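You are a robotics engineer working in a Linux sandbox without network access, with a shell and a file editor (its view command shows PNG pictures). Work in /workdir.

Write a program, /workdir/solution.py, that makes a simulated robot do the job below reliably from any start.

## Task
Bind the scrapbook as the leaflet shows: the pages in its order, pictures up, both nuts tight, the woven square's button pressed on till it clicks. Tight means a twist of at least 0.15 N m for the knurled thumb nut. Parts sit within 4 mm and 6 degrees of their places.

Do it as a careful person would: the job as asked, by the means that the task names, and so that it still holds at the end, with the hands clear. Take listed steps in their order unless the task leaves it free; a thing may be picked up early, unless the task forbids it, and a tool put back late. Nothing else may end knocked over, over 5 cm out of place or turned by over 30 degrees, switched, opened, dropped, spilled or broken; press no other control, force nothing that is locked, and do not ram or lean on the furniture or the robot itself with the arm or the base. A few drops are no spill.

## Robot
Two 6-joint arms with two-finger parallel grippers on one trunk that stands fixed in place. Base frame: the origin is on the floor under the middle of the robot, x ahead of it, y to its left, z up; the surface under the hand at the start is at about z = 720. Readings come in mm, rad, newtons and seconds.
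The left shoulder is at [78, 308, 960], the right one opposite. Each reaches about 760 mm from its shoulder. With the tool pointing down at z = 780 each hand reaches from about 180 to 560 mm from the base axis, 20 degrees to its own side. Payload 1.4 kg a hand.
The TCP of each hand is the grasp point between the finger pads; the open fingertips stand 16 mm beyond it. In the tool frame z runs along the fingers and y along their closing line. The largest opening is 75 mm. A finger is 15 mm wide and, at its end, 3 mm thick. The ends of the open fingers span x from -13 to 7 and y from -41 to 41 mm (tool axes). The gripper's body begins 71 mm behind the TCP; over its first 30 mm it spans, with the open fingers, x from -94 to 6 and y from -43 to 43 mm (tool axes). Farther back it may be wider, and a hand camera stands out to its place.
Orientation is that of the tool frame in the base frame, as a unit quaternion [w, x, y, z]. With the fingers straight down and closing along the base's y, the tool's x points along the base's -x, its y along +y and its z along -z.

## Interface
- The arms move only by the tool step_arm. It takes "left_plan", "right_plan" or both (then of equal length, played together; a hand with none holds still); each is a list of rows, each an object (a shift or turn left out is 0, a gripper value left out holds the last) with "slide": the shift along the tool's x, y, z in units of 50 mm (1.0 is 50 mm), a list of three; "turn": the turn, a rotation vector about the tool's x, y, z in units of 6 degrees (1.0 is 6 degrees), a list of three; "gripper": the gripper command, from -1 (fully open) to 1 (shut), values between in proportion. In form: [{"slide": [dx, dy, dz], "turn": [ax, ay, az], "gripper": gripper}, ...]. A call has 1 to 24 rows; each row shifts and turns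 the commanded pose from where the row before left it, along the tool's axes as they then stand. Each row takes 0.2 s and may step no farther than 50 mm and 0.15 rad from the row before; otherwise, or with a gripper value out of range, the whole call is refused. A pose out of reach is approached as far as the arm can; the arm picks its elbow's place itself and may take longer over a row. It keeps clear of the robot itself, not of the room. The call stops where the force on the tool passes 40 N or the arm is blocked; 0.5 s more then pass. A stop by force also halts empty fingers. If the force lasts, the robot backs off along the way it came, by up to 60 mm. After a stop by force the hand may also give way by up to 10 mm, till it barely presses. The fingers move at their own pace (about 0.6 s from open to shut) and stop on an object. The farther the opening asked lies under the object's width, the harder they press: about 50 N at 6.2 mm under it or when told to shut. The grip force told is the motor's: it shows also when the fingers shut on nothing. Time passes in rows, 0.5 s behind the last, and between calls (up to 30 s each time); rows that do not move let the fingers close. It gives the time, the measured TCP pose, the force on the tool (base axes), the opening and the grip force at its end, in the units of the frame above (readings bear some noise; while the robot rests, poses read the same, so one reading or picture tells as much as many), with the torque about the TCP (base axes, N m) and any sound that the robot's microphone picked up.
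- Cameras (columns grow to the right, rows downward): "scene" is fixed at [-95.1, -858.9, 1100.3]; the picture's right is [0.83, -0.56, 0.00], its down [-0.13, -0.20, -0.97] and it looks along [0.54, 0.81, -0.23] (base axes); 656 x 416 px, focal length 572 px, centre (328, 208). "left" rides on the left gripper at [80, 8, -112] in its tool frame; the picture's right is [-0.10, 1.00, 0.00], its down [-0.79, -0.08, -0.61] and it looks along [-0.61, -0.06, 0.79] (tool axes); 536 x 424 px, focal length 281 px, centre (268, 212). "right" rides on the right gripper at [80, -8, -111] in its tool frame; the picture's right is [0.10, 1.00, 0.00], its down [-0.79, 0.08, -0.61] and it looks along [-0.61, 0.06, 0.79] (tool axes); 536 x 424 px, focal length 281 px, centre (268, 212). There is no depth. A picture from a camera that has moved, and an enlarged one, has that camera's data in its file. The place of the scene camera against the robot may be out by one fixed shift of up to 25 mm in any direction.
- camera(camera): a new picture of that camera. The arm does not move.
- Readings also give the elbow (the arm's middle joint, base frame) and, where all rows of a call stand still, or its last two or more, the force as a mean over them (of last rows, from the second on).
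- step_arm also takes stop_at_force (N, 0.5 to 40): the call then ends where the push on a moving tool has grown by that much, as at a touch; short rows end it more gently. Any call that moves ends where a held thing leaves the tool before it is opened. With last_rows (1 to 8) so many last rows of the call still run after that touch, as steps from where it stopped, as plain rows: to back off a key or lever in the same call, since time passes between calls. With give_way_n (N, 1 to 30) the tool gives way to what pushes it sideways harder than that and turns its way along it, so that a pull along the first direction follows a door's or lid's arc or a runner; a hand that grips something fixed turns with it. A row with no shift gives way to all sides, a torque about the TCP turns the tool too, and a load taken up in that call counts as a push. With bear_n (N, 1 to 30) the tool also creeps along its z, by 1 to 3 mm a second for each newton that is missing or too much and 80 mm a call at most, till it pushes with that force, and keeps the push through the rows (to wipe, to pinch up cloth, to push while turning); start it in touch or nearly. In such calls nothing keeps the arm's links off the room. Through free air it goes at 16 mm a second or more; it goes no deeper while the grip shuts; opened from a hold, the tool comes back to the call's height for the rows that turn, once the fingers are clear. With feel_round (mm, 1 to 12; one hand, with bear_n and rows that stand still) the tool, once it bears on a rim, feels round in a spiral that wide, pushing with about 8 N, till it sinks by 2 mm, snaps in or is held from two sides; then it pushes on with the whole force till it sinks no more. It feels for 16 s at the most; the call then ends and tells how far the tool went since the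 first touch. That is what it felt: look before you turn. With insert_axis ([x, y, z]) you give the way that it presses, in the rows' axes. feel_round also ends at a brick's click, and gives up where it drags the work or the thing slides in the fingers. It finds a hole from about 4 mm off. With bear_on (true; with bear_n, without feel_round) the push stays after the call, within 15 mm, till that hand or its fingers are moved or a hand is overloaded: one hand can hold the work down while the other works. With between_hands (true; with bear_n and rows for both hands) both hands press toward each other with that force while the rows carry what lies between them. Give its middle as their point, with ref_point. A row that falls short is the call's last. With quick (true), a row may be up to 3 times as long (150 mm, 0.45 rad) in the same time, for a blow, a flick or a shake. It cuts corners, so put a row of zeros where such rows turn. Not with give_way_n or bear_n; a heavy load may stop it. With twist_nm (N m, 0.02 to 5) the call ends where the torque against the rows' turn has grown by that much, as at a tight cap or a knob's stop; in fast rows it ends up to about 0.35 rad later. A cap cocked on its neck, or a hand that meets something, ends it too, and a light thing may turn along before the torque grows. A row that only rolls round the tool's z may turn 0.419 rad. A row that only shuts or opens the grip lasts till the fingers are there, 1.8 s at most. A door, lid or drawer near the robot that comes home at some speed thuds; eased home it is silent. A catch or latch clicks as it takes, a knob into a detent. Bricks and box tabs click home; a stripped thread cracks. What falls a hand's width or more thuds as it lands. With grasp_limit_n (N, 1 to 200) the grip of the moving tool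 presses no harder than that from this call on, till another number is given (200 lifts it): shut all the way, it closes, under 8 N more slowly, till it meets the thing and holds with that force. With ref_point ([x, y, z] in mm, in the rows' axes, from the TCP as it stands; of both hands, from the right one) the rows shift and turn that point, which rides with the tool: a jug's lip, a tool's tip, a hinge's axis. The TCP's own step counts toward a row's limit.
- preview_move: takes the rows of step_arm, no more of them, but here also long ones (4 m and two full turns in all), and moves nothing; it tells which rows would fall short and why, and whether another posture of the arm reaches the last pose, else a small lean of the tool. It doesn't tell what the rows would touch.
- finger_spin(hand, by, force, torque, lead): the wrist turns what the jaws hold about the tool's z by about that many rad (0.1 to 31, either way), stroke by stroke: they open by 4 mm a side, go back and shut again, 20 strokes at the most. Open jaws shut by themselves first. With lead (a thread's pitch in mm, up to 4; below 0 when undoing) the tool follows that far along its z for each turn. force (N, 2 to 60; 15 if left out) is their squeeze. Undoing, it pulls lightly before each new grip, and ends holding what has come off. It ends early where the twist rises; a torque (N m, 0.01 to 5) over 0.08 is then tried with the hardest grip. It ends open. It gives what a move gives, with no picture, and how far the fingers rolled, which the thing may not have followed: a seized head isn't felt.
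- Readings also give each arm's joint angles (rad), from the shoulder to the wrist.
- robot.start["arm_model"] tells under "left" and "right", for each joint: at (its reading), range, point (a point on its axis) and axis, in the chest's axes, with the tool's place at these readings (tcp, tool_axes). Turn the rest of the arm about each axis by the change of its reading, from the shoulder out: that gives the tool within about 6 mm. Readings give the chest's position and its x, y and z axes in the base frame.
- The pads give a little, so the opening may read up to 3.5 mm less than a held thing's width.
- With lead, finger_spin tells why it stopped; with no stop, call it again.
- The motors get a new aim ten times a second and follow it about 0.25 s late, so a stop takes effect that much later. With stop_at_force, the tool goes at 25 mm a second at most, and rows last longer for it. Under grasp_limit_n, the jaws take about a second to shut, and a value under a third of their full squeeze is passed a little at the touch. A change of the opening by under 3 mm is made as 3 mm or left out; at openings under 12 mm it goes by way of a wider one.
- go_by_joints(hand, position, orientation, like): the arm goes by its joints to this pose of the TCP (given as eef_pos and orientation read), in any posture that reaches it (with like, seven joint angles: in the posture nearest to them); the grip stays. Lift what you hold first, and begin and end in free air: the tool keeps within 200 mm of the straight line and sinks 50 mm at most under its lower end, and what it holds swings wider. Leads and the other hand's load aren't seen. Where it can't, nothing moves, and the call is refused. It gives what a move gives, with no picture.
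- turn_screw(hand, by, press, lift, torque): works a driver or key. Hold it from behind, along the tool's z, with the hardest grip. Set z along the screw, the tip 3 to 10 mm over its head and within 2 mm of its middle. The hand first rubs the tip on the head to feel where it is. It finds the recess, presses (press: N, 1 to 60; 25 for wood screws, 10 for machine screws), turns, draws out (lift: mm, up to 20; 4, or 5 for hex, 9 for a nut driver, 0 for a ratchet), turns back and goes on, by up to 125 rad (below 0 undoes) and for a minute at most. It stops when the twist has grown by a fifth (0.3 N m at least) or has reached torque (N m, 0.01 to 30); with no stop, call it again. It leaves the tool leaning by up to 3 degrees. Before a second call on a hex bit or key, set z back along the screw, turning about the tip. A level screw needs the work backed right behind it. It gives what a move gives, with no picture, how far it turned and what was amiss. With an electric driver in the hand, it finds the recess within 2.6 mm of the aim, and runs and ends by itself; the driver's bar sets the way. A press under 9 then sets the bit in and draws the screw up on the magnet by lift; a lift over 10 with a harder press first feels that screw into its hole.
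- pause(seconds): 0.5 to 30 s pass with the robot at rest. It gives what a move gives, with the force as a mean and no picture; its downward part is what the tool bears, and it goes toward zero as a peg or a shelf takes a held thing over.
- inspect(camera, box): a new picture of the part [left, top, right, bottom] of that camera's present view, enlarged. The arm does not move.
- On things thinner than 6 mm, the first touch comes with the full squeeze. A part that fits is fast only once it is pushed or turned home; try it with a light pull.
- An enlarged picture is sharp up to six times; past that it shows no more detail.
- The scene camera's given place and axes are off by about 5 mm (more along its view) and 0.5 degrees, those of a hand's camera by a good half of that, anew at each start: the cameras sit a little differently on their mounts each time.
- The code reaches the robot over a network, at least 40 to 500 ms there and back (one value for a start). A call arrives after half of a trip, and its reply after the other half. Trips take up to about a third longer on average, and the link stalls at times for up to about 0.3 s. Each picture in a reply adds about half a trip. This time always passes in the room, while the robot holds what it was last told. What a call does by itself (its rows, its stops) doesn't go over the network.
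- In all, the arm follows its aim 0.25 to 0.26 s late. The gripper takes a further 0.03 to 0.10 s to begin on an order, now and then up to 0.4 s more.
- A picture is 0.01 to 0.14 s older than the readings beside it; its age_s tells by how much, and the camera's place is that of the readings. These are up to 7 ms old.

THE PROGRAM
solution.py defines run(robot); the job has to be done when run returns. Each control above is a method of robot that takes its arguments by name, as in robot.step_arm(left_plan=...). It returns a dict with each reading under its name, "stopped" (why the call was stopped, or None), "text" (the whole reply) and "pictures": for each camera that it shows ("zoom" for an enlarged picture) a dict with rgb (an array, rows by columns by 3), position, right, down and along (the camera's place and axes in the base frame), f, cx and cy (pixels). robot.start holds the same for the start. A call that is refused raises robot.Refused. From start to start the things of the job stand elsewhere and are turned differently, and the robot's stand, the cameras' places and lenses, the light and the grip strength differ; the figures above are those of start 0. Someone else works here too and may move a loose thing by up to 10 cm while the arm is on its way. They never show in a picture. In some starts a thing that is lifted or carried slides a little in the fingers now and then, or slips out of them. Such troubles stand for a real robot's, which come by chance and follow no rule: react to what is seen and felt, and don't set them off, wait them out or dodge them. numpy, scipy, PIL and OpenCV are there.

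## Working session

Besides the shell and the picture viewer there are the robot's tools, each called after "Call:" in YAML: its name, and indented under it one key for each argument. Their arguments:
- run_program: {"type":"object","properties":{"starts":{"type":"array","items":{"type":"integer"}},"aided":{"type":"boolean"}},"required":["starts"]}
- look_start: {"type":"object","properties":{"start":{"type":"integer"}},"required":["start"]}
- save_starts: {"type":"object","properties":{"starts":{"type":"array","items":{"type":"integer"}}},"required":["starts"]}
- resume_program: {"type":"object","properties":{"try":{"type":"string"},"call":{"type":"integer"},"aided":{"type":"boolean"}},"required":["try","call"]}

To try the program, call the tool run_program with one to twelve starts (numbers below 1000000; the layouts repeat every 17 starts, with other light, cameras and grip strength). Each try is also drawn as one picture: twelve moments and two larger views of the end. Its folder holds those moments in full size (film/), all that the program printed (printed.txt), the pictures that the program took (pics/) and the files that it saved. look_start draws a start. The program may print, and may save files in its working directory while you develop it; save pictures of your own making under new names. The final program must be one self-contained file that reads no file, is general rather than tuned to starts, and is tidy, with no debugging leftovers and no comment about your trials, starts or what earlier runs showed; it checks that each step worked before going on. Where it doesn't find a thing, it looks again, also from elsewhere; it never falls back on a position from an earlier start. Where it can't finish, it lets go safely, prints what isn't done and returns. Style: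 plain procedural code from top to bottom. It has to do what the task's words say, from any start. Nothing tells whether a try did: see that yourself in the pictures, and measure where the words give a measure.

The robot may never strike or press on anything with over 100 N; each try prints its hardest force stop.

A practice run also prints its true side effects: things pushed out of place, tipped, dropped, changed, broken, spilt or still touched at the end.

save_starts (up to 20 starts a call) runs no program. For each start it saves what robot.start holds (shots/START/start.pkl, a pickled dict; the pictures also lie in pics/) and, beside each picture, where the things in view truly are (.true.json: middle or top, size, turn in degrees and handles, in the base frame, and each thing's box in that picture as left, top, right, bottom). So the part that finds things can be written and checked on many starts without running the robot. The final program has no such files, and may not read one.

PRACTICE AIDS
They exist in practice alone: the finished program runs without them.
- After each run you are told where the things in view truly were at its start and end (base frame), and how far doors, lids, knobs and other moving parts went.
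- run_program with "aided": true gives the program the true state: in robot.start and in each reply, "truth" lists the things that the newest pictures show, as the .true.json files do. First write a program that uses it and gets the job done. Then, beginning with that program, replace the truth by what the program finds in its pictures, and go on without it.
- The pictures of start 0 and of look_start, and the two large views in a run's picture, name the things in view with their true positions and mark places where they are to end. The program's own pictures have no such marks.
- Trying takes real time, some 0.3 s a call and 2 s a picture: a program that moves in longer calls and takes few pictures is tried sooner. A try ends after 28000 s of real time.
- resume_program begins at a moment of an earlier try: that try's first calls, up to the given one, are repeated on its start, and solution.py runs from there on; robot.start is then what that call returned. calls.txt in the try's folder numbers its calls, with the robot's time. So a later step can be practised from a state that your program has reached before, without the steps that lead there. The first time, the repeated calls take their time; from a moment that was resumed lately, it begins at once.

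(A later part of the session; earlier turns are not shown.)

```bash
cd /workdir && cat src/s7_pages.py src/s8_nuts.py src/s9_top.py src/t_nut.py src/t_page.py src/dev.py; cat cks.txt; cat v1.py
```

```text
# ---------------------------------------------------------------- pages

ALONG_PAGE = turn(x=-90) @ turn(z=180)
PAGE_GRIPS = [shift(-5, -82, 2.5) @ turn(z=-lean) @ ALONG_PAGE for lean in (17, 8, 28)]
PAGE_TILT = 26.5


def on_spine(height, tilt=0):
    """The pose of a part on the posts."""
    return world.book @ SPINE @ shift(z=height) @ turn(x=-tilt)


def laying_down():
    """Poses of the open right hand that let a page's fore edge slide off its lower finger, and take it away."""
    return [world.book @ shift(-3, y, world.stack + z) @ turn(x=-tilt) @ ALONG_PAGE @ shift(0, FULL_OPENING / 2, -16)
            for y, z, tilt in ((-52, 9, 50), (-94, 6, 58), (-100, 70, 58))]


def pull_out(foot):
    """Lifts what the right hand holds out of its slot, leaning it about `foot` only where the reach asks for it."""
    start, pull = tool("right"), 0
    for _ in range(10):
        rise = gap(start, tool("right"))[2]
        note("lifted", width("right"), pull, world.reading["right_contact_force"], gap(start, tool("right")) * [1, 1, 1, 57, 57, 57])
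        if rise > 24:
            return True
        glide("right", within_reach("right", shift(z=rise + 10) @ start, foot, 0), 4, force=(0, 0, pull))
        pull = pull + 2.5 if gap(start, tool("right"))[2] < rise + 3 else pull / 2
    return False


def draw_page(colour):
    """Takes a page out of the rack with the right hand and holds it beside the rack."""
    page = find_in_rack(colour)
    if page is None:
        return False
    page = shift(*page[:3, 3]) @ turn(z=heading(world.book)) @ UPRIGHT
    hold = max(PAGE_GRIPS, key=lambda hold: comfort("right", shift(-25, 0, 30) @ page @ hold))
    foot = placed(inv(hold), [0, 0, 0])
    grasp = within_reach("right", page @ hold, foot, 0.02)
    over = solve("right", within_reach("right", shift(z=80) @ grasp))
    if over is None or not travel("right", over, 22, within=1.5):
        return False
    glide("right", within_reach("right", shift(z=30) @ grasp, least=0.1), 8)
    glide("right", grasp, 6, within=2)
    note("grip", grip("right", 0), gap(tool("right"), page @ hold) * [1, 1, 1, 57, 57, 57], joints("right"))
    note_held("right", colour, tool("right") @ inv(hold))
    if not 1.5 < width("right") < 6 or not pull_out(foot):
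        return False
    swung = about(shift(z=4) @ tool("right"), [0, 0, -166], world.book @ turn(x=36) @ inv(world.book))
    return glide("right", within_reach("right", swung), 12) and width("right") > 1.5


def bind_page(colour):
    shape, seat = SHAPES[colour], on_spine(TIP, PAGE_TILT)
    if not draw_page(colour):
        return False
    worker = np.vstack([arm_spheres("right", solve("right", pose), FULL_OPENING)
                        for pose in (holding("right", seat), laying_down()[0])])
    if not travel("right", solve("right", holding("right", shift(0, -45, 70) @ seat))):
        return False
    if not watch("left", worker, placed(seat, points_of(shape)[::5])):
        return False
    if not thread_on("right", colour, seat, 6.5):
        return False
    grip("right", FULL_OPENING)
    world.arms["right"].load = None
    for pose in laying_down():
        glide("right", pose, 6)
    pose, share = observe("left", shape, on_spine(world.stack), (1, 1, 3, 2, 2, 1), 4)
    note("laid", share, gap(on_spine(world.stack), pose) * [1, 1, 1, 57, 57, 57])
    world.stack += 1.7
    return True


# ---------------------------------------------------------------- spacers and front cover

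def best_pinch(hand, poses, below, at=np.eye(4)):
    """Of the ways to pinch a part at its spot `at`, the most upright one that has all its poses well in reach."""
    return max((at @ pinch(tilt, below) for tilt in (10, 15, 20, 25, 30, 35)),
               key=lambda hold: min(comfort(hand, shift(z=40) @ pose @ hold) for pose in poses))


def bring_over(hand, kind, seat, opening):
    """Carries the held part to above its seat, and sets the camera that is to watch it."""
    worker = arm_spheres(hand, solve(hand, holding(hand, seat), nearest=True), opening)
    over = solve(hand, holding(hand, shift(z=45) @ seat))
    if world.cover is not None:
        park(OTHER[hand])
    if over is None or not travel(hand, over):
        return False
    if world.cover is None:
        return watch(OTHER[hand], worker, placed(seat, points_of(SHAPES[kind])[::5]))
    take(hand)
    return glide(hand, holding(hand, shift(z=20) @ seat), 6) and sight_cover(hand)


def let_go(hand, opening, rise=45):
    aim_here(hand)
    grip(hand, opening)
    world.arms[hand].load = None
    glide(hand, within_reach(hand, shift(z=rise) @ tool(hand)), 7)


def press(hand, spot, force, rub=0.0):
    """Presses with the shut fingertips on a spot (a pose), and rubs it by `rub` mm to all sides."""
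    (worth, yaw), tilt = max(((best_yaw(hand, [spot], pinch(tilt, 0), 0), tilt) for tilt in TILTS),
                             key=lambda plan: plan[0][0] - plan[1] / 100)
    touch = spot @ turn(z=yaw) @ pinch(tilt, 0)
    if worth < 0 or not travel(hand, solve(hand, shift(z=30) @ touch), 0):
        return False
    glide(hand, shift(z=5) @ touch, 5, within=1.5)
    glide(hand, shift(z=-2) @ touch, 1.5, force=(0, 0, -2))
    angles = joints(hand)
    for x, y in np.vstack([circle(rub, 5)[[0, 2, 4, 1, 3]], [0, 0]]) if rub else []:
        follow(hand, [solve(hand, shift(x, y) @ tool_at(hand, angles), angles, True)] * 3, force=(0, 0, -force))
        note("  rub", gap(touch, tool(hand))[:3], world.reading[hand + "_contact_force"])
    aim_here(hand)
    return glide(hand, shift(z=30) @ touch, 6)


def bind_flat(hand, kind, thickness):
    """Threads the held part on the posts, lowers it to the pile and lets it go."""
    seat, rest, opening = on_spine(TIP), on_spine(world.stack), width(hand) + 10
    if not bring_over(hand, kind, seat, opening) or not thread_on(hand, kind, seat, 7):
        return False
    if kind == "spacer":
        glide(hand, holding(hand, shift(z=4.5) @ rest), 3)
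    else:
        glide(hand, holding(hand, shift(z=-1) @ rest), 2, force=(0, 0, -2))
    measure(hand, kind, 3)
    let_go(hand, opening, TIP + 25 - world.stack)
    pose, share = observe(OTHER[hand], SHAPES[kind], rest, (1, 1, 3, 2, 2, 1), 5)
    note("laid", share, gap(rest, pose) * [1, 1, 1, 57, 57, 57])
    for _ in range(3):
        if pose[2, 3] - rest[2, 3] > 1.6:
            press(hand, pose @ shift(z=3), 3, 2)
            watch(OTHER[hand], spheres_now(hand), placed(rest, points_of(SHAPES[kind])[::5]))
            pose, share = observe(OTHER[hand], SHAPES[kind], rest, (1, 1, 3, 2, 2, 1), 5)
            note("laid", share, gap(rest, pose) * [1, 1, 1, 57, 57, 57])
    world.laid = pose
    world.stack += thickness
    return True


def bind_spacer():
    poses = grid(world.book @ shift(z=-4), np.arange(15, 66, 2.5), np.arange(100, 335, 1.5), np.arange(-8, 9, 4))
    spacer = find_lying("spacer", poses, ((40, 200), (40, 280), (40, 140)), 0.7)
    if spacer is None:
        return False
    return (pick_up("left", "spacer", spacer, best_pinch("left", (spacer, on_spine(TIP)), 3.5), 16, 20)
            and bind_flat("left", "spacer", 3))


PEG = shift(0, -66, 3)  # the foot of the peg, in the cover's frame
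PEG_HEIGHT = 9.0


def draw_cover():
    """Takes the front cover out of the rack by its peg and lays it on the rack. Gives its pose there, or None."""
    shape, hold = SHAPES["cover"][:1], PEG @ turn(z=-90) @ shift(-2, 0, 1.5) @ turn(y=30) @ DOWN @ shift(3, 0, -16)
    world.boxes.pop("pages", None)
    put_box("cover", world.book, (100, -280, 0), (120, -170, 122))
    cover = find_in_rack("cover")
    if cover is None:
        return None
    cover = shift(*cover[:3, 3]) @ turn(z=heading(world.book)) @ UPRIGHT
    before = solve("right", cover @ hold @ shift(z=-45))
    if before is None or not travel("right", before, 30, within=1.5):
        return None
    close = take("right")
    cover, share = fit(shape, line_up(shape, cover, close, 6), [close], (4, 2, 4, 1, 1, 1), 2)
    note("  near %.2f" % share, gap(world.book @ UPRIGHT, cover) * [1, 1, 1, 57, 57, 57])
    cover = shift(*cover[:3, 3]) @ turn(z=heading(world.book)) @ UPRIGHT
    glide("right", cover @ hold @ shift(z=-14), 7, within=2)
    take("right", around(shape, cover, -20))
    glide("right", cover @ hold, 3, within=1.5)
    note("grip", grip("right", 0), gap(tool("right"), cover @ hold) * [1, 1, 1, 57, 57, 57], joints("right"))
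    note_held("right", "cover", cover)
    if not 4 < width("right") < 10 or not pull_out((0, 0, 0)):
        return None
    world.boxes.pop("cover")
    glide("right", shift(-20, 0, 45) @ tool("right"), 10)
    rest = world.book @ shift(0, -225, RACK_TOP) @ SPINE
    if not travel("right", solve("right", holding("right", shift(z=50) @ rest))):
        return None
    glide("right", holding("right", shift(z=1) @ rest), 5)
    let_go("right", 30)
    return rest


def bind_cover():
    cover = draw_cover()
    if cover is None:
        return False
    return (pick_up("right", "cover", cover, best_pinch("right", (cover, on_spine(TIP)), -1.5, PEG), 8, 200)
            and bind_flat("right", "cover", 3))
# ---------------------------------------------------------------- nuts

PITCH = 0.8
TIGHT = 0.27  # N m beyond what it takes to turn the free nut


def find_loose(kind):
    """The pose of a nut or of the button on the bare table, or None."""
    poses = grid(world.book @ shift(z=-BOOK_HEIGHT), np.arange(-270, 360, 2), np.arange(-270, 370, 2))
    poses = poses[box_distances(poses[:, :3, 3] + [0, 0, 5], ("table", "loose things")) > 9]
    places = ((-105, -30), (105, -50), (-105, 130), (110, 130), (-100, 290), (150, 290), (260, 300))
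    return find_lying(kind, poses, places, 0.72)


def on_post(post, height):
    return on_spine(height) @ shift(*post)


def sweep(hand, post, hold):
    """The yaws between which a hand can turn a nut, the higher one first."""
    good = [suits(hand, on_post(post, world.stack) @ turn(z=yaw) @ hold, 36) > 0.3 for yaw in YAWS]
    runs = [(first, last) for first in range(len(YAWS)) for last in range(first, min(first + 13, len(YAWS)))
            if all(good[first:last + 1])]
    first, last = max(runs, key=lambda run: (run[1] - run[0], -abs(YAWS[run[0]] + YAWS[run[1]])), default=(0, 0))
    return YAWS[last], YAWS[first]


def plan_nut(nut, posts):
    """The hand, the grip, the nut's pose turned for it and the post that make the easiest job."""
    plans = []
    for hand, tilt in product(HANDS, TILTS):
        hold = shift(-1) @ pinch(tilt, -3.5)
        worth, yaw = best_yaw(hand, [nut], hold, 39)
        for post in posts if worth > 0 else []:
            high, low = sweep(hand, post, hold)
            plans.append((min(worth + 0.3, 0.9, (high - low) / 120) - tilt / 500, hand, hold, nut @ turn(z=yaw), post))
    return max(plans, key=lambda plan: plan[0], default=None)


def start_nut(hand, post, yaw):
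    """Sets the held nut on a post, where it catches."""
    seat = on_post(post, TIP + 1) @ turn(z=yaw)
    if not bring_over(hand, "nut", seat, 36):
        return False
    pose, share = observe(hand, [rod(None, 4.8, -2, -9, (0, 0))], seat, (0.7, 0.7, 0.01, 0.01, 0.01, 0.01), 2)
    note("post", share, gap(seat, pose)[:3])
    return thread_on(hand, "nut", shift(*gap(seat, pose)[:2]) @ seat if share > 0.3 else seat, 8)


def sight_nut(hand, nut):
    """A nut's pose near `nut` as a hand's camera has it, or None."""
    world.correction = np.eye(4)
    pose, share = observe(hand, SHAPES["nut"], nut, (1.5, 1.5, 1.5, 1, 1, 0.01), 4)
    note("  nut %.2f" % share, gap(world.book @ SPINE, pose) * [1, 1, 1, 57, 57, 57])
    return shift(*pose[:3, 3]) @ turn(z=heading(world.book)) if share > 0.5 else None


def swing(hand, nut, hold, yaws, **options):
    """Turns the hand round a nut's axis, through these yaws."""
    path = [joints(hand)]
    for yaw in yaws:
        path.append(solve(hand, nut @ turn(z=yaw) @ hold, path[-1], True))
    return follow(hand, path[1:], **options)


def twist(hand, nut):
    """The torque (N m) against a clockwise turn round the nut's axis, with the joints' friction in it."""
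    lever = (tool(hand)[:3, 3] - nut[:3, 3]) / 1000
    return (np.cross(lever, world.reading[hand + "_contact_force"]) + world.reading[hand + "_torque"])[2]


def yaw_now(hand, nut, hold):
    return heading(inv(nut) @ tool(hand) @ inv(hold))
# ---------------------------------------------------------------- woven square and button

def on_peg(height):
    """The pose of a part on the front cover's peg."""
    return world.cover @ PEG @ shift(z=height)


def bind_square():
    poses = grid(world.book @ shift(z=-2), np.arange(-95, -55, 2), np.arange(260, 300, 2), np.arange(-12, 13, 4))
    square = find_lying("square", poses, ((-75, 280), (-75, 240)), 0.6)
    if square is None:
        return False
    plans = [(*best_yaw(hand, [level(square), on_peg(6)], pinch(tilt, 2.5), 70, (-90, 0, 90)), hand, tilt)
             for hand, tilt in product(HANDS, TILTS)]
    worth, yaw, hand, tilt = max(plans, key=lambda plan: plan[0] - plan[3] / 500)
    note("square plan", worth, yaw, hand, tilt)
    seat = on_peg(PEG_HEIGHT) @ turn(z=yaw)
    if not (pick_up(hand, "square", square @ turn(z=yaw), pinch(tilt, 2.5), 54, 6)
            and bring_over(hand, "square", seat, 64) and thread_on(hand, "square", seat, 5.5)):
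        return False
    let_go(hand, 66, 30)
    sight_cover(hand)
    pose, share = observe(hand, SHAPES["square"], on_peg(0), (1, 1, 3, 2, 2, 3), 4)
    note("laid", share, gap(on_peg(0), pose) * [1, 1, 1, 57, 57, 57])
    return True
def extra(): return [(k, str(v)[:90]) for k, v in world.reading.items() if not k.startswith(('left', 'right', 'chest', 'text', 'pict', 'truth', 'time')) and v]
def one_nut(posts):
    nut = find_loose('nut')
    _, hand, hold, nut, post = plan_nut(nut, posts); posts.remove(post)
    note(hand, post, heading(nut), np.degrees(np.arccos(-hold[2, 2])))
    if not pick_up(hand, 'nut', nut, hold, 25, 30): return
    high, low = sweep(hand, post, hold)
    if not start_nut(hand, post, high): return
    nut = tool(hand) @ world.arms[hand].held; nut = shift(*nut[:3, 3]) @ turn(z=heading(world.book))
    mine = inv(nut @ turn(z=high)) @ tool(hand); world.arms[hand].load = None
    seated = 0
    for stroke in range(32):
        if not seated:
            seated = not swing(hand, nut, mine, high + (low - high) * eased(int((high - low) / 5.5) + 1), force=(0, 0, -2.5), twist_nm=0.1)
            r = world.reading
            note('stroke', stroke, 'twist %.3f yaw %.1f' % (twist(hand, nut), yaw_now(hand, nut, mine)), r[hand + '_gripper_force'], r[hand + '_contact_force'], gap(nut, tool(hand) @ inv(mine))[:3], extra())
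        else:
            yaw = high; y0 = yaw_now(hand, nut, hold)
            if seated == 1:
                for k in range(40):
                    yaw -= 1.5
                    swing(hand, nut, hold, [yaw] * 2, force=(0, 0, -3))
                    note('   step %.1f %.2f twist %.3f' % (yaw - high, yaw_now(hand, nut, hold) - y0, twist(hand, nut)), world.reading[hand + '_contact_force'], world.reading[hand + '_torque'], gap(nut, tool(hand) @ inv(hold))[:3], extra())
                    if twist(hand, nut) > 0.36: break
            else:
                ok = swing(hand, nut, hold, high - np.arange(1, 24) * 0.8, force=(0, 0, -3), twist_nm=0.25)
                note('   slow', ok, yaw_now(hand, nut, hold) - y0, twist(hand, nut), world.reading[hand + '_torque'], gap(nut, tool(hand) @ inv(hold))[:3], extra())
            seated += 1
        aim_here(hand); grip(hand, 36)
        if seated == 3: break
        mine = hold; at = yaw_now(hand, nut, hold)
        swing(hand, nut, hold, at + (high - at) * eased(int((high - at) / 6.5) + 1))
        seen = sight_nut(hand, nut)
        if seen is None: break
        nut = seen
        glide(hand, nut @ turn(z=high) @ hold, 3, within=1.5)
        grip(hand, 0, 200 if seated else 25)
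    let_go(hand, 40); sight_cover(hand)
    put_box('nut%d' % len(posts), on_post(post, 28), (-10, -10, 0), (10, 10, 12))
    return True
def run(robot):
    resume(robot); world.cover = None; world.stack = 25
    world.boxes.pop('pages', None)
    if not bind_cover(): return
    world.cover = shift(*world.laid[:2, 3], world.book[2, 3] + 25) @ turn(z=heading(world.laid))
    world.stack = 28
    note_furniture(); world.boxes.pop('pages'); put_box('book', world.book, (-48, -80, 0), (48, 67, 28)); world.boxes.pop('posts')
    for i, p in enumerate(HOLES): put_box('post%d' % i, on_post(p, 0), (-3, -3, 0), (3, 3, 39))
    checkpoint('cover')
    posts = list(HOLES)
    if not one_nut(posts): return
    checkpoint('nut1')
    print(bind_square())
    checkpoint('square')
    b = find_loose('button')
    plans = []
    for hand, tilt in product(HANDS, TILTS):
        hold = shift(-1) @ pinch(tilt, -3)
        (w1, y1), (w2, y2) = best_yaw(hand, [b], hold, 38), best_yaw(hand, [on_peg(3)], hold, 34)
        plans.append((min(w1 + 0.3, w2) - tilt / 100, hand, hold, y1, y2))
    _, hand, hold, y1, y2 = max(plans, key=lambda p: p[0])
    note('button plan', _, hand, y1, y2, np.degrees(np.arccos(-hold[2, 2])))
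    if not pick_up(hand, 'button', b @ turn(z=y1), hold, 24, 200): return
    take(hand, around(SHAPES['button'], tool(hand) @ world.arms[hand].held))
    # show its underside to the other hand
    show = shift(430, 0, 950) @ turn(x=-75) @ turn(z=-90) @ DOWN
    for z in (-90, 0, -45):
        q = solve(hand, shift(430, 30, 930) @ turn(x=-70) @ turn(z=z) @ DOWN)
        if q is not None and ease(hand, q) > 0 and travel(hand, q):
            B = tool(hand) @ world.arms[hand].held
            if look(OTHER[hand], placed(B, [[0, 0, -2], [5, 5, -2]]), -B[:3, 2] * 200 + [-30, 0, 90], spheres_now(hand)):
                take(OTHER[hand]); take(OTHER[hand], around(SHAPES['button'], B)); break
    checkpoint('button')
    seat = on_peg(PEG_HEIGHT) @ turn(z=y2)
    if not bring_over(hand, 'button', seat, 34): return
    glide(hand, holding(hand, shift(z=14) @ seat), 6); measure(hand, 'button', 6)
    held, lead = world.arms[hand].held, np.zeros(6)
    for k in range(4):
        dip(hand, moved(seat, lead) @ inv(held), 5); pose = measure(hand, 'button', 5)
        if pose is None: return
        note('button', gap(seat, pose) * [1, 1, 1, 57, 57, 57], extra())
        if norm(gap(seat, pose)[:2]) < 0.7 or gap(seat, pose)[2] < -1.5: break
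        lead += gap(pose, seat) * [1, 1, 0, 0, 0, 0] * 0.8
    angles = joints(hand); start = tool(hand)
    for f in range(4, 32, 3):
        ok = follow(hand, [angles] * 4, force=(0, 0, -f))
        note('push', f, gap(start, tool(hand)) * [1, 1, 1, 57, 57, 57], world.reading[hand + '_contact_force'], extra())
        measure(hand, 'button', 4)
        if not ok or 'click' in world.reading['text']: break
    for f in np.linspace(f, 0, 4)[1:]: follow(hand, [angles] * 2, force=(0, 0, -f))
    let_go(hand, 36); take(hand, around(SHAPES['button'], seat, 20))
    checkpoint('end')
def run(robot):
    begin(Counted(robot)); world.stack = 1.5; DEV.keep = False
    print('book', find_book(), learn_arms(), world.book[:3,3], heading(world.book))
    checkpoint('cal'); DEV.keep = True
    for c in PAGES:
        if not (bind_page(c) and bind_spacer()): break
        checkpoint(c)
    else:
        print('cover', bind_cover())
    checkpoint('end')
# ---- development hooks (not part of the final program)
import pickle, os, time as _time
np.set_printoptions(precision=2, suppress=True, linewidth=200)
DEV = SimpleNamespace(calls=0, pics=0, keep=True)
_take = take
def take(hand, around=None):
    p = _take(hand, around); DEV.pics += 1; p.n = DEV.pics
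    if DEV.keep:
        cv2.imwrite('p%03d.png' % p.n, np.uint8(np.clip(p.rgb, 0, 255))[..., ::-1])
        pickle.dump(dict({k: v for k, v in vars(p).items() if k not in ('rgb', 'open')}, open=np.packbits(p.open > .5), shape=p.open.shape,
                         reading={k: v for k, v in world.reading.items() if k not in ('pictures', 'text', 'arm_model')}, truth=DEV.truth), open('p%03d.pkl' % p.n, 'wb'))
    return p
class Counted:
    def __init__(s, r): s._r = r; s.start = r.start; s.Refused = r.Refused; DEV.truth = r.start.get('truth')
    def __getattr__(s, k):
        f = getattr(s._r, k)
        def g(**kw):
            DEV.calls += 1; o = f(**kw)
            if 'truth' in o and k in ('camera', 'inspect'): DEV.truth = o['truth']
            return o
        return g
_fit = fit
def fit(shape, pose, pictures, spread, reach):
    out = _fit(shape, pose, pictures, spread, reach)
    if DEV.keep and hasattr(pictures[0], 'n'):
        pickle.dump((shape, pose, [p.pose for p in pictures], spread, reach, out), open('f%03d.pkl' % pictures[0].n, 'wb'))
    return out
_calibrate = calibrate
def calibrate(s):
    world.sightings = s; _calibrate(s)
DEV.log = []
_send = send
def send(hand, aims, opening=None, **options):
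    ok = _send(hand, aims, opening, **options); r = world.reading; q = motor_angles(hand)
    if ok: DEV.log.append((hand, world.arms[hand].aim.copy(), q, jacobian(hand, q)[1], r[hand + '_contact_force'], r[hand + '_torque'], r['time']))
    return ok
def checkpoint(name):
    d = {k: v for k, v in vars(world).items() if k != 'robot'}
    pickle.dump((d, world.robot.start, DEV.calls, DEV.pics), open('ck_%s.pkl' % name, 'wb'))
    pickle.dump(DEV.log, open('log.pkl', 'wb'))
    print('checkpoint', name, 'call', DEV.calls, 'pic', DEV.pics, 't %.0f' % world.reading['time'])
def restore(robot, path):
    d, start, DEV.calls, DEV.pics = pickle.load(open(path, 'rb'))
    vars(world).update(d); world.robot = Counted(robot); world.robot.start = start
def note(*a):
    with open('notes.txt', 'a') as f: print('%4.0f p%03d' % (world.reading['time'], DEV.pics), *a, file=f)

def resume(robot):
    import glob
    now = robot.start
    best = None
    for line in open('/workdir/cks.txt'):
        path = line.strip()
        d = pickle.load(open(path, 'rb'))[0]['reading']
        cost = abs(d['time'] - now['time']) / 50 + sum(norm(np.subtract(d[h + '_eef_pos'], now[h + '_eef_pos'])) for h in HANDS)
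        if not best or cost < best[0]: best = cost, path
    print('resume', best, now['time'])
    restore(robot, best[1])
    return best[1]
/workdir/runs/024_start0/ck_purple.pkl
/workdir/runs/024_start1/ck_purple.pkl
/workdir/runs/024_start16/ck_purple.pkl
/workdir/runs/024_start3/ck_purple.pkl
import sys
from off import *
g=lib(0); f=sys.argv[1]; ims=[]
for n in map(int,sys.argv[2:]):
    p=pic(f,n)
    try:
        shape,pose,poses,spread,reach,out=pickle.load(open('%s/f%03d.pkl'%(f,n),'rb')); p.pose=poses[0]
        im=overlay(g,p,shape,out[0])
    except FileNotFoundError: im=np.uint8(np.clip(p.rgb,0,255))[...,::-1].copy()
    cv2.putText(im,str(n),(5,15),0,.5,(0,255,255),1); ims.append(im)
show(ims,min(3,len(ims)) if len(ims)!=4 else 2)
```

```bash
cd /workdir && cat runs/029_start0/notes.txt | cut -c1-220 | tail -175; python3 v1.py runs/029_start0 159 209 216 231 234 235 236 242 254 257
```

```text
 934 p147 cover score 0.74 share 0.65 [ 117.26 -226.79    1.96]
 944 p148   near 0.59 [ 111.46 -227.52    2.35   -0.34    0.12    0.08]
 952 p149 grip 7.3 [ 0.22 -0.02  0.71 -0.08  0.04 -0.16] [-0.23  0.46  2.5  -0.84  1.38 -0.11]
 952 p149 lifted 7.3 0 [-2.0, 0.8, 0.3] [0. 0. 0. 0. 0. 0.]
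 954 p149 lifted 7.0 0.0 [-1.3, -1.1, -2.6] [ 0.01  0.06  8.55 -0.01  0.15  0.01]
 956 p149 lifted 7.0 0.0 [-0.5, 0.9, -2.0] [ 0.16  0.33 17.28  0.09  0.23  0.07]
 957 p149 lifted 7.0 0.0 [0.4, -0.5, -2.5] [-0.73  0.69 24.75  0.08  0.38  0.07]
 985 p151   near 0.86 [ 0.98 -6.37 -0.2  -0.22  0.24 -0.45]
 991 p151   grip 7.0 49.7 [-0.61  1.14 -0.09]
1011 p153 watch left eye [-41. 237. 226.] share 0.46 [-2.96 -0.26  0.29  0.09 -0.19 -0.18]
1014 p154   seen 0.90 [-0.43 -0.74 51.81  0.18  0.66 -0.27] moved [-0.34  0.49  0.  ]
1014 p155   seen 0.89 [-0.48 -0.76 51.81  0.23  0.73 -0.25] moved [-0.05 -0.02 -0.  ]
1019 p156   seen 0.80 [-0.4  -0.74 30.9   0.18  0.33 -0.18] moved [ 1.1  -0.99  0.81]
1019 p156   dip 0 [0. 0.] [0. 0. 0.] [-0.7 -0.3  1.2]
1022 p157   seen 0.81 [-1.06 -1.08 27.64  0.6   0.29 -0.22] moved [ 0.58 -0.36  0.74]
1028 p158 laid 0.8254716981132075 [-0.71 -1.04  2.29  1.53  0.24 -0.21]
1043 p158   rub [-2.83 -2.66 -1.39] [-2.6, -1.6, 2.1]
1045 p158   rub [-3.49 -1.58 -1.06] [2.2, 0.8, 3.7]
1046 p158   rub [-2.67 -3.64 -1.44] [-2.9, 0.2, 2.6]
1048 p158   rub [-3.78 -1.29 -1.61] [-2.2, -2.0, 4.2]
1049 p158   rub [-2.26 -3.33 -1.26] [0.5, 1.4, 3.6]
1051 p158   rub [-3.6  -1.77 -1.52] [-1.4, -1.6, 2.6]
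1054 p159 laid 0.0 [-3.97 -2.62  1.53  0.    0.    0.  ]
1060 p161 nut score 0.88 share 0.83 [-86.28 -71.26 -17.46  -0.01  -0.06  -0.  ]
1060 p161 right (-28, 0) 129.26218078581547 10.000000000000012
1076 p163   near 0.91 [ 1.23 -0.9  -0.38 -0.03  0.12 -0.  ]
1083 p163   grip 23.9 28.7 [-1.31 -0.77 -1.02]
1094 p165   cover 0.75 [ 0.37  1.25  3.52  0.61 -0.32 -0.41]
1094 p166 post 0.5714285714285714 [-1.21 -1.16 -1.08]
1097 p167   cover 0.75 [-0.04  0.71  3.97  0.64 -0.33 -0.45]
1097 p168   seen 0.86 [-29.21  -2.38  49.19  -0.47   1.34  60.04] moved [ 0.24 -0.93 -3.23]
1097 p169   cover 0.75 [-0.04  0.71  3.94  0.62 -0.3  -0.4 ]
1097 p170   seen 0.86 [-29.22  -1.98  48.63  -0.23   1.13  60.04] moved [-0.    0.4  -0.56]
1104 p171   cover 0.70 [-1.32  0.45  4.6   0.68 -0.32 -0.49]
1104 p172   seen 0.84 [-28.25  -0.61  30.31  -0.25  -0.07  59.84] moved [ 1.15 -0.05 -0.5 ]
1104 p172   dip 0 [0. 0.] [0. 0. 0.] [ 1.5 -0.3  0.4]
1112 p172 stroke 0 twist 0.090 yaw -59.4 28.7 [-1.6, 0.5, 2.5] [-3.45  0.22 -2.12] []
1122 p173   nut 0.86 [-28.81   1.26  33.51   0.23  -0.06   0.  ]
1134 p173 stroke 1 twist 0.079 yaw -60.0 22.4 [2.3, 2.7, 1.4] [-0.46 -0.23 -1.96] []
1144 p174   nut 0.86 [-29.22   0.92  33.18   0.07  -0.     0.  ]
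1158 p174 stroke 2 twist 0.037 yaw -59.5 22.5 [1.7, 0.9, 1.3] [ 0.36 -0.31 -0.84] []
1168 p175   nut 0.86 [-28.66   0.47  32.95  -0.01   0.07   0.  ]
1183 p175 stroke 3 twist 0.046 yaw -59.8 23.5 [-1.7, 0.3, 1.7] [-0.69 -0.02 -0.6 ] []
1194 p176   nut 0.86 [-28.72   0.22  32.49  -0.03   0.06   0.  ]
1205 p176 stroke 4 twist 0.045 yaw -59.9 21.9 [1.2, 2.9, 1.7] [-0.53  0.78 -0.68] []
1215 p177   nut 0.86 [-28.59   0.61  32.37  -0.09   0.08  -0.  ]
1229 p177 stroke 5 twist 0.077 yaw -59.8 22.0 [1.5, 1.0, -0.1] [ 0.11 -1.02 -0.61] []
1239 p178   nut 0.85 [-28.93   0.39  32.11   0.05   0.04  -0.  ]
1251 p178 stroke 6 twist 0.029 yaw -59.8 23.4 [2.1, 2.1, 2.4] [-0.03 -0.09 -0.94] []
1261 p179   nut 0.86 [-28.97   0.25  31.84  -0.07   0.02  -0.  ]
1274 p179 stroke 7 twist 0.034 yaw -59.6 23.5 [1.3, 2.4, 1.4] [-0.79  1.1  -1.13] []
1284 p180   nut 0.87 [-28.68   0.44  31.53  -0.11   0.1   -0.  ]
1297 p180 stroke 8 twist 0.066 yaw -60.0 23.1 [2.1, 2.0, 0.0] [-0.92  0.53 -0.9 ] []
1307 p181   nut 0.85 [-28.85   0.31  31.09  -0.04   0.01  -0.  ]
1320 p181 stroke 9 twist 0.004 yaw -59.8 24.3 [1.1, 1.8, 1.1] [-0.29  1.36 -0.78] []
1330 p182   nut 0.85 [-28.48   0.35  31.    -0.11   0.01  -0.  ]
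1345 p182 stroke 10 twist 0.082 yaw -60.0 22.0 [0.8, 0.5, 1.3] [-0.7   0.21 -0.26] []
1355 p183   nut 0.83 [-28.8    0.92  30.91  -0.12  -0.03  -0.  ]
1369 p183 stroke 11 twist 0.053 yaw -60.0 24.3 [0.5, 0.5, 1.7] [ 0.84 -1.42  0.31] []
1379 p184   nut 0.83 [-28.46   0.26  30.6    0.01   0.01   0.  ]
1392 p184 stroke 12 twist 0.051 yaw -59.6 23.8 [0.4, 1.3, 0.1] [-1.07  0.78 -1.07] []
1402 p185   nut 0.81 [-28.79   0.27  30.35  -0.05   0.04  -0.  ]
1417 p185 stroke 13 twist 0.054 yaw -59.9 23.6 [2.6, 4.3, 0.7] [-1.01  2.21 -2.4 ] []
1427 p186   nut 0.85 [-28.85   0.26  29.96  -0.13  -0.01   0.  ]
1439 p186 stroke 14 twist 0.048 yaw -59.8 22.7 [-0.5, -0.4, 0.5] [-0.63  0.36 -1.32] []
1449 p187   nut 0.84 [-28.64   0.47  29.95   0.02  -0.     0.  ]
1462 p187 stroke 15 twist 0.061 yaw -59.6 22.0 [2.5, 1.8, 3.8] [ 0.29 -0.48 -0.38] []
1472 p188   nut 0.85 [-28.96   0.31  29.42  -0.08  -0.04   0.  ]
1485 p188 stroke 16 twist 0.062 yaw -59.6 22.8 [0.3, 1.6, 0.7] [-0.62  0.53 -0.8 ] []
1496 p189   nut 0.83 [-28.46   0.22  29.34  -0.21   0.02  -0.  ]
1509 p189 stroke 17 twist 0.040 yaw -59.7 23.0 [2.6, 2.7, 1.3] [ 0.27  0.79 -0.64] []
1519 p190   nut 0.83 [-28.41   0.83  29.03  -0.47   0.05   0.  ]
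1527 p190 stopped: stopped in row 8 (right hand): the torque grew by the amount asked; the commanded pose is now the measured one
1527 p190 stroke 18 twist -0.075 yaw 29.7 21.1 [0.4, 1.3, 0.2] [1.53 0.74 0.99] [('stopped', 'stopped in row 8 (right hand): the torque grew by the amount asked; the commanded pose is '), ('stopped in row 8 (right hand)'
1532 p191   nut 0.84 [-28.89   0.4   29.    -0.25  -0.05  -0.  ]
1536 p191    step -1.5 -0.78 twist 0.199 [3.7, 2.1, 1.8] [-0.09, 0.08, 0.2] [ 0.1  -1.45 -0.92] []
1538 p191    step -3.0 -1.56 twist 0.149 [-0.1, -1.7, -0.6] [0.08, 0.08, 0.15] [-0.98 -0.2  -1.03] []
1539 p191    step -4.5 -3.01 twist 0.119 [0.4, -0.3, -0.3] [0.0, 0.02, 0.12] [-0.1  -1.06 -1.05] []
1540 p191    step -6.0 -4.40 twist 0.138 [0.5, -0.7, 0.0] [0.07, 0.11, 0.14] [-0.39 -0.76 -0.98] []
1542 p191    step -7.5 -6.21 twist 0.169 [-0.5, -1.5, 0.4] [0.11, 0.13, 0.17] [-0.41 -0.98 -1.37] []
1543 p191    step -9.0 -7.49 twist 0.176 [1.3, -1.1, 0.5] [0.07, 0.09, 0.18] [-0.24 -0.92 -1.02] []
1544 p191    step -10.5 -9.00 twist 0.191 [0.1, 0.6, -0.5] [0.09, 0.07, 0.19] [-0.22 -0.94 -1.01] []
1546 p191    step -12.0 -10.65 twist 0.188 [0.2, -0.9, 0.4] [0.06, 0.09, 0.19] [-0.34 -0.92 -1.04] []
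1547 p191    step -13.5 -11.89 twist 0.179 [0.0, -0.4, -0.2] [0.11, 0.08, 0.18] [-0.33 -0.9  -1.05] []
1548 p191    step -15.0 -13.17 twist 0.198 [-0.1, -1.4, 0.6] [0.11, 0.05, 0.2] [-0.32 -0.89 -0.97] []
1550 p191    step -16.5 -14.77 twist 0.179 [0.0, -0.7, -0.1] [0.03, 0.05, 0.18] [-0.47 -1.01 -1.12] []
1551 p191    step -18.0 -16.34 twist 0.209 [0.4, -0.1, 0.7] [0.11, 0.07, 0.21] [-0.46 -1.11 -1.12] []
1552 p191    step -19.5 -17.95 twist 0.178 [0.6, -0.5, 0.7] [0.11, 0.07, 0.18] [-0.44 -0.96 -1.06] []
1554 p191    step -21.0 -19.29 twist 0.195 [0.3, -2.6, 2.8] [0.19, 0.07, 0.2] [-0.76 -0.85 -1.67] []
1555 p191    step -22.5 -20.75 twist 0.220 [-1.1, -0.8, -0.5] [0.13, 0.03, 0.22] [-0.47 -1.   -1.2 ] []
1556 p191    step -24.0 -21.95 twist 0.208 [1.2, -0.4, -0.3] [0.05, 0.05, 0.21] [-0.35 -0.97 -1.11] []
1558 p191    step -25.5 -23.76 twist 0.239 [1.1, 0.1, 0.0] [0.11, 0.06, 0.24] [-0.38 -0.91 -1.15] []
1559 p191    step -27.0 -24.97 twist 0.259 [0.9, 0.1, 0.0] [0.12, 0.04, 0.26] [-0.46 -0.88 -1.17] []
1560 p191    step -28.5 -26.51 twist 0.198 [0.7, -0.6, 0.0] [0.13, 0.01, 0.2] [-0.43 -0.87 -1.17] []
1562 p191    step -30.0 -27.71 twist 0.230 [0.2, -0.1, 0.2] [0.18, 0.05, 0.23] [-0.41 -0.84 -1.08] []
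1563 p191    step -31.5 -29.60 twist 0.248 [0.2, -0.8, -0.9] [0.14, 0.01, 0.25] [-0.42 -0.55 -0.83] []
1564 p191    step -33.0 -30.80 twist 0.288 [0.2, -0.7, -0.1] [0.07, 0.02, 0.29] [-0.49 -0.52 -0.85] []
1566 p191    step -34.5 -32.19 twist 0.271 [-0.1, 0.2, 0.4] [0.06, 0.0, 0.27] [-0.38 -0.56 -0.88] []
1567 p191    step -36.0 -33.73 twist 0.347 [0.5, -1.2, -1.2] [0.16, -0.02, 0.35] [-0.56 -0.4  -0.91] []
1568 p191    step -37.5 -35.15 twist 0.290 [-2.5, -1.2, 0.2] [0.12, -0.04, 0.29] [-0.67 -0.6  -1.29] []
1570 p191    step -39.0 -36.53 twist 0.280 [0.1, 0.1, 0.3] [-0.05, -0.09, 0.28] [-0.51 -0.49 -0.94] []
1571 p191    step -40.5 -37.81 twist 0.301 [1.1, 1.0, 0.9] [-0.1, -0.07, 0.3] [-0.68 -0.44 -0.86] []
1572 p191    step -42.0 -39.33 twist 0.280 [1.7, 0.4, 0.7] [-0.06, -0.05, 0.28] [-0.64 -0.42 -0.86] []
1574 p191    step -43.5 -40.72 twist 0.320 [1.2, 0.4, 0.5] [0.08, -0.02, 0.32] [-0.61 -0.35 -0.89] []
1575 p191    step -45.0 -42.21 twist 0.362 [-0.3, 1.0, 1.8] [-0.16, -0.06, 0.36] [-0.65 -0.43 -1.14] []
1581 p192   nut 0.85 [-28.83   1.02  29.04  -0.41   0.01   0.  ]
1587 p192 stopped: stopped in row 4 (right hand): the torque grew by the amount asked; the commanded pose is now the measured one
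1587 p192    slow False -0.35741735906114513 -0.02007984453991343 [0.02, 0.02, -0.02] [-0.24  0.58  0.67] [('stopped', 'stopped in row 4 (right hand): the torque grew by the amount asked; the commanded pose is '), ('stop
1595 p193   cover 0.73 [ 1.5  -1.06  4.46 -0.1   0.18 -0.45]
1600 p195 square score 0.94 share 0.85 [-73.52 283.47  -2.61   0.03   0.     3.83]
1600 p195 square plan 0.991 90 right 20
1610 p197   near 0.91 [ 0.87 -0.69 -1.11  0.01  0.08  0.31]
1620 p197   grip 53.6 9.8 [1.04 4.13 2.39]
1631 p199   cover 0.82 [ 4.36  1.73 -0.59 -0.58  0.13 -0.73]
1633 p200   cover 0.81 [ 4.4   1.59 -0.54 -0.57  0.21 -0.74]
1633 p201   seen 0.90 [ -7.23 -70.03  50.08   1.12  -0.44  90.73] moved [-1.19 -0.38  0.77]
1633 p202   cover 0.81 [ 4.37  1.65 -0.57 -0.58  0.26 -0.75]
1633 p203   seen 0.90 [ -7.22 -70.35  50.19   1.18  -0.65  90.9 ] moved [-0.   -0.32  0.11]
1640 p204   cover 0.80 [ 3.05  3.29 -1.16 -0.54  0.26 -0.47]
1640 p205   seen 0.90 [ -4.76 -71.55  37.79   0.26   0.32  89.52] moved [ 1.08 -1.59  0.64]
1640 p205   dip 0 [0. 0.] [0. 0. 0.] [-1.1 -2.5  7.5]
1645 p206   cover 0.80 [ 3.06  3.01 -0.6  -0.59  0.26 -0.5 ]
1645 p207   seen 0.90 [ -4.42 -69.05  29.77   0.14   0.41  90.46] moved [-0.19  0.18 -0.45]
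1645 p207   dip 1 [0. 0.] [0.69 2.29 0.38] [0.4 0.  1.5]
1652 p208   cover 0.81 [ 3.96  2.95  0.52 -0.55  0.03 -0.63]
1652 p209 laid 0.9056603773584906 [-0.51 -0.14 -0.13  0.37  0.12  0.48]
1659 p211 button score 0.77 share 0.50 [ 79.34 -80.71 -17.96   0.01   0.03  -0.  ]
1665 p213 button score 0.66 share 0.52 [ 81.14 -79.36 -17.39   0.05   0.03  -0.  ]
1665 p214 button score 0.55 share 0.25 [315.22 346.49 -14.67  -0.01   0.01  -0.  ]
1673 p216 button score 0.93 share 0.41 [164.63 302.4  -17.42   0.01  -0.01   0.  ]
1673 p217 button score 0.69 share 0.10 [155.65 297.69 -17.41   0.     0.    -0.  ]
1673 p218 button score 0.69 share 0.38 [ 79.27 -79.6  -18.77  -0.     0.02   0.  ]
1673 p219 button score 0.61 share 0.33 [262.58 -93.56 -17.17  -0.01  -0.    -0.  ]
1682 p221 button score 0.73 share 0.38 [297.67 202.19 -15.88  -0.    -0.01  -0.  ]
1682 p222 button score 0.69 share 0.37 [311.55 255.93 -15.3    0.01  -0.01  -0.  ]
1682 p223 button score 0.69 share 0.24 [247.49 196.78 -18.29   0.     0.    -0.  ]
1682 p224 button score 0.68 share 0.24 [302.64 183.5  -17.84  -0.     0.     0.  ]
1698 p226 button score 0.78 share 0.02 [-105.78 -149.57  -17.     -0.     -0.      0.  ]
1698 p227 button score 0.76 share 0.00 [  15.28 -150.19  -20.61    0.     -0.     -0.  ]
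1698 p228 button score 0.76 share 0.00 [ -85.1  -148.41  -21.64   -0.      0.     -0.  ]
1698 p229 button score 0.76 share 0.00 [   2.67 -152.3   -20.64   -0.      0.      0.  ]
1706 p231 button score 0.87 share 0.76 [171.23 303.67 -18.63   0.05  -0.05  -0.  ]
1706 p231 button plan 0.4017444880462572 left 0 -40 25.000000000000004
1724 p233   near 0.76 [ 2.71  1.43 -0.83 -0.05  0.15  0.  ]
1733 p233   grip 22.1 49.8 [ 0.61  0.24 -0.04]
1763 p238   cover 0.80 [ 2.05  2.15  0.63 -0.29  0.16 -0.72]
1765 p239   cover 0.81 [ 1.58  2.14  0.53 -0.31  0.03 -0.77]
1765 p240   seen 0.73 [ -5.25 -69.92  48.57   1.37   3.55 -39.99] moved [-1.04 -0.9  -1.57]
1770 p241   cover 0.85 [ 2.87  2.34  0.16 -0.45  0.11 -0.72]
1770 p242   seen 0.73 [ -4.32 -71.07  33.62   0.14   0.37 -40.4 ] moved [-0.33 -1.12  0.68]
1770 p242 button [-0.41 -2.39 -3.38  0.25  0.29 -0.4 ] []
1773 p242 push 4 [ 0.01 -0.18 -1.11 -0.14 -0.07 -0.02] [0.1, -0.5, 1.4] []
1773 p243   cover 0.83 [ 2.7   2.73 -0.24 -0.28  0.05 -0.81]
1773 p244   seen 0.69 [ -3.64 -71.18  33.05   0.25   0.63 -40.42] moved [0.64 0.12 0.54]
1776 p244 push 7 [-0.38 -0.05 -2.1   0.14  0.07  0.02] [0.6, -1.2, 3.2] []
1776 p245   cover 0.81 [ 1.59  2.55 -0.34  0.23 -0.56 -0.92]
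1776 p246   seen 0.69 [ -3.2  -70.95  32.77   0.41   0.67 -40.38] moved [ 0.88 -0.    0.72]
1779 p246 push 10 [ 0.85  1.09 -5.77 -0.03  0.01  0.11] [2.5, -2.3, 6.2] []
1779 p247   cover 0.80 [ 1.12  5.02 -0.22  0.18 -0.11 -0.98]
1779 p248   seen 0.58 [ -2.41 -71.54  29.83   0.56   1.24 -40.29] moved [-0.47 -1.69  0.73]
1782 p248 push 13 [-1.92  1.25 -6.87  0.37  0.22 -0.18] [1.4, 0.1, 7.9] []
1782 p249   cover 0.79 [-0.74  3.66 -1.52  0.58 -0.35 -1.01]
1782 p250   seen 0.67 [ -2.91 -69.85  30.43   0.46   0.71 -40.59] moved [ 1.91 -0.28  2.45]
1785 p250 push 16 [-0.21  2.94 -7.71  0.46  0.34  0.08] [0.9, -2.0, 9.2] []
1785 p251   cover 0.79 [ 0.13  6.81 -1.71  0.48  0.16 -1.03]
1785 p252   seen 0.65 [ -2.95 -70.62  29.99   0.46   0.9  -40.32] moved [-1.74 -2.5   0.42]
1788 p252 push 19 [-2.39  1.1  -9.46  0.57  0.39 -0.28] [0.4, 0.2, 12.5] [('heard', 'snap')]
1788 p253   cover 0.79 [-2.25  5.67 -2.52  0.64  0.21 -1.29]
1788 p254   seen 0.69 [ -2.5  -71.44  29.     1.47   3.38 -40.67] moved [2.68 0.99 0.77]
1792 p254 stopped: stopped in row 4 (left hand): the arm was blocked; the commanded pose is now the measured one
1792 p254 push 22 [ 2.92 -0.85 -4.93 -0.34 -0.49  0.19] [-0.4, -0.6, -0.6] [('stopped', 'stopped in row 4 (left hand): the arm was blocked; the commanded pose is now the measured '), ('stops so far', '1'), ('stopped in r
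1792 p255   cover 0.82 [ 2.88  2.04  0.6  -0.17 -0.5  -0.63]
1792 p256   seen 0.32 [  1.98 -74.51  33.29   0.95   2.31 -40.2 ] moved [-1.18 -0.96 -0.39]
```

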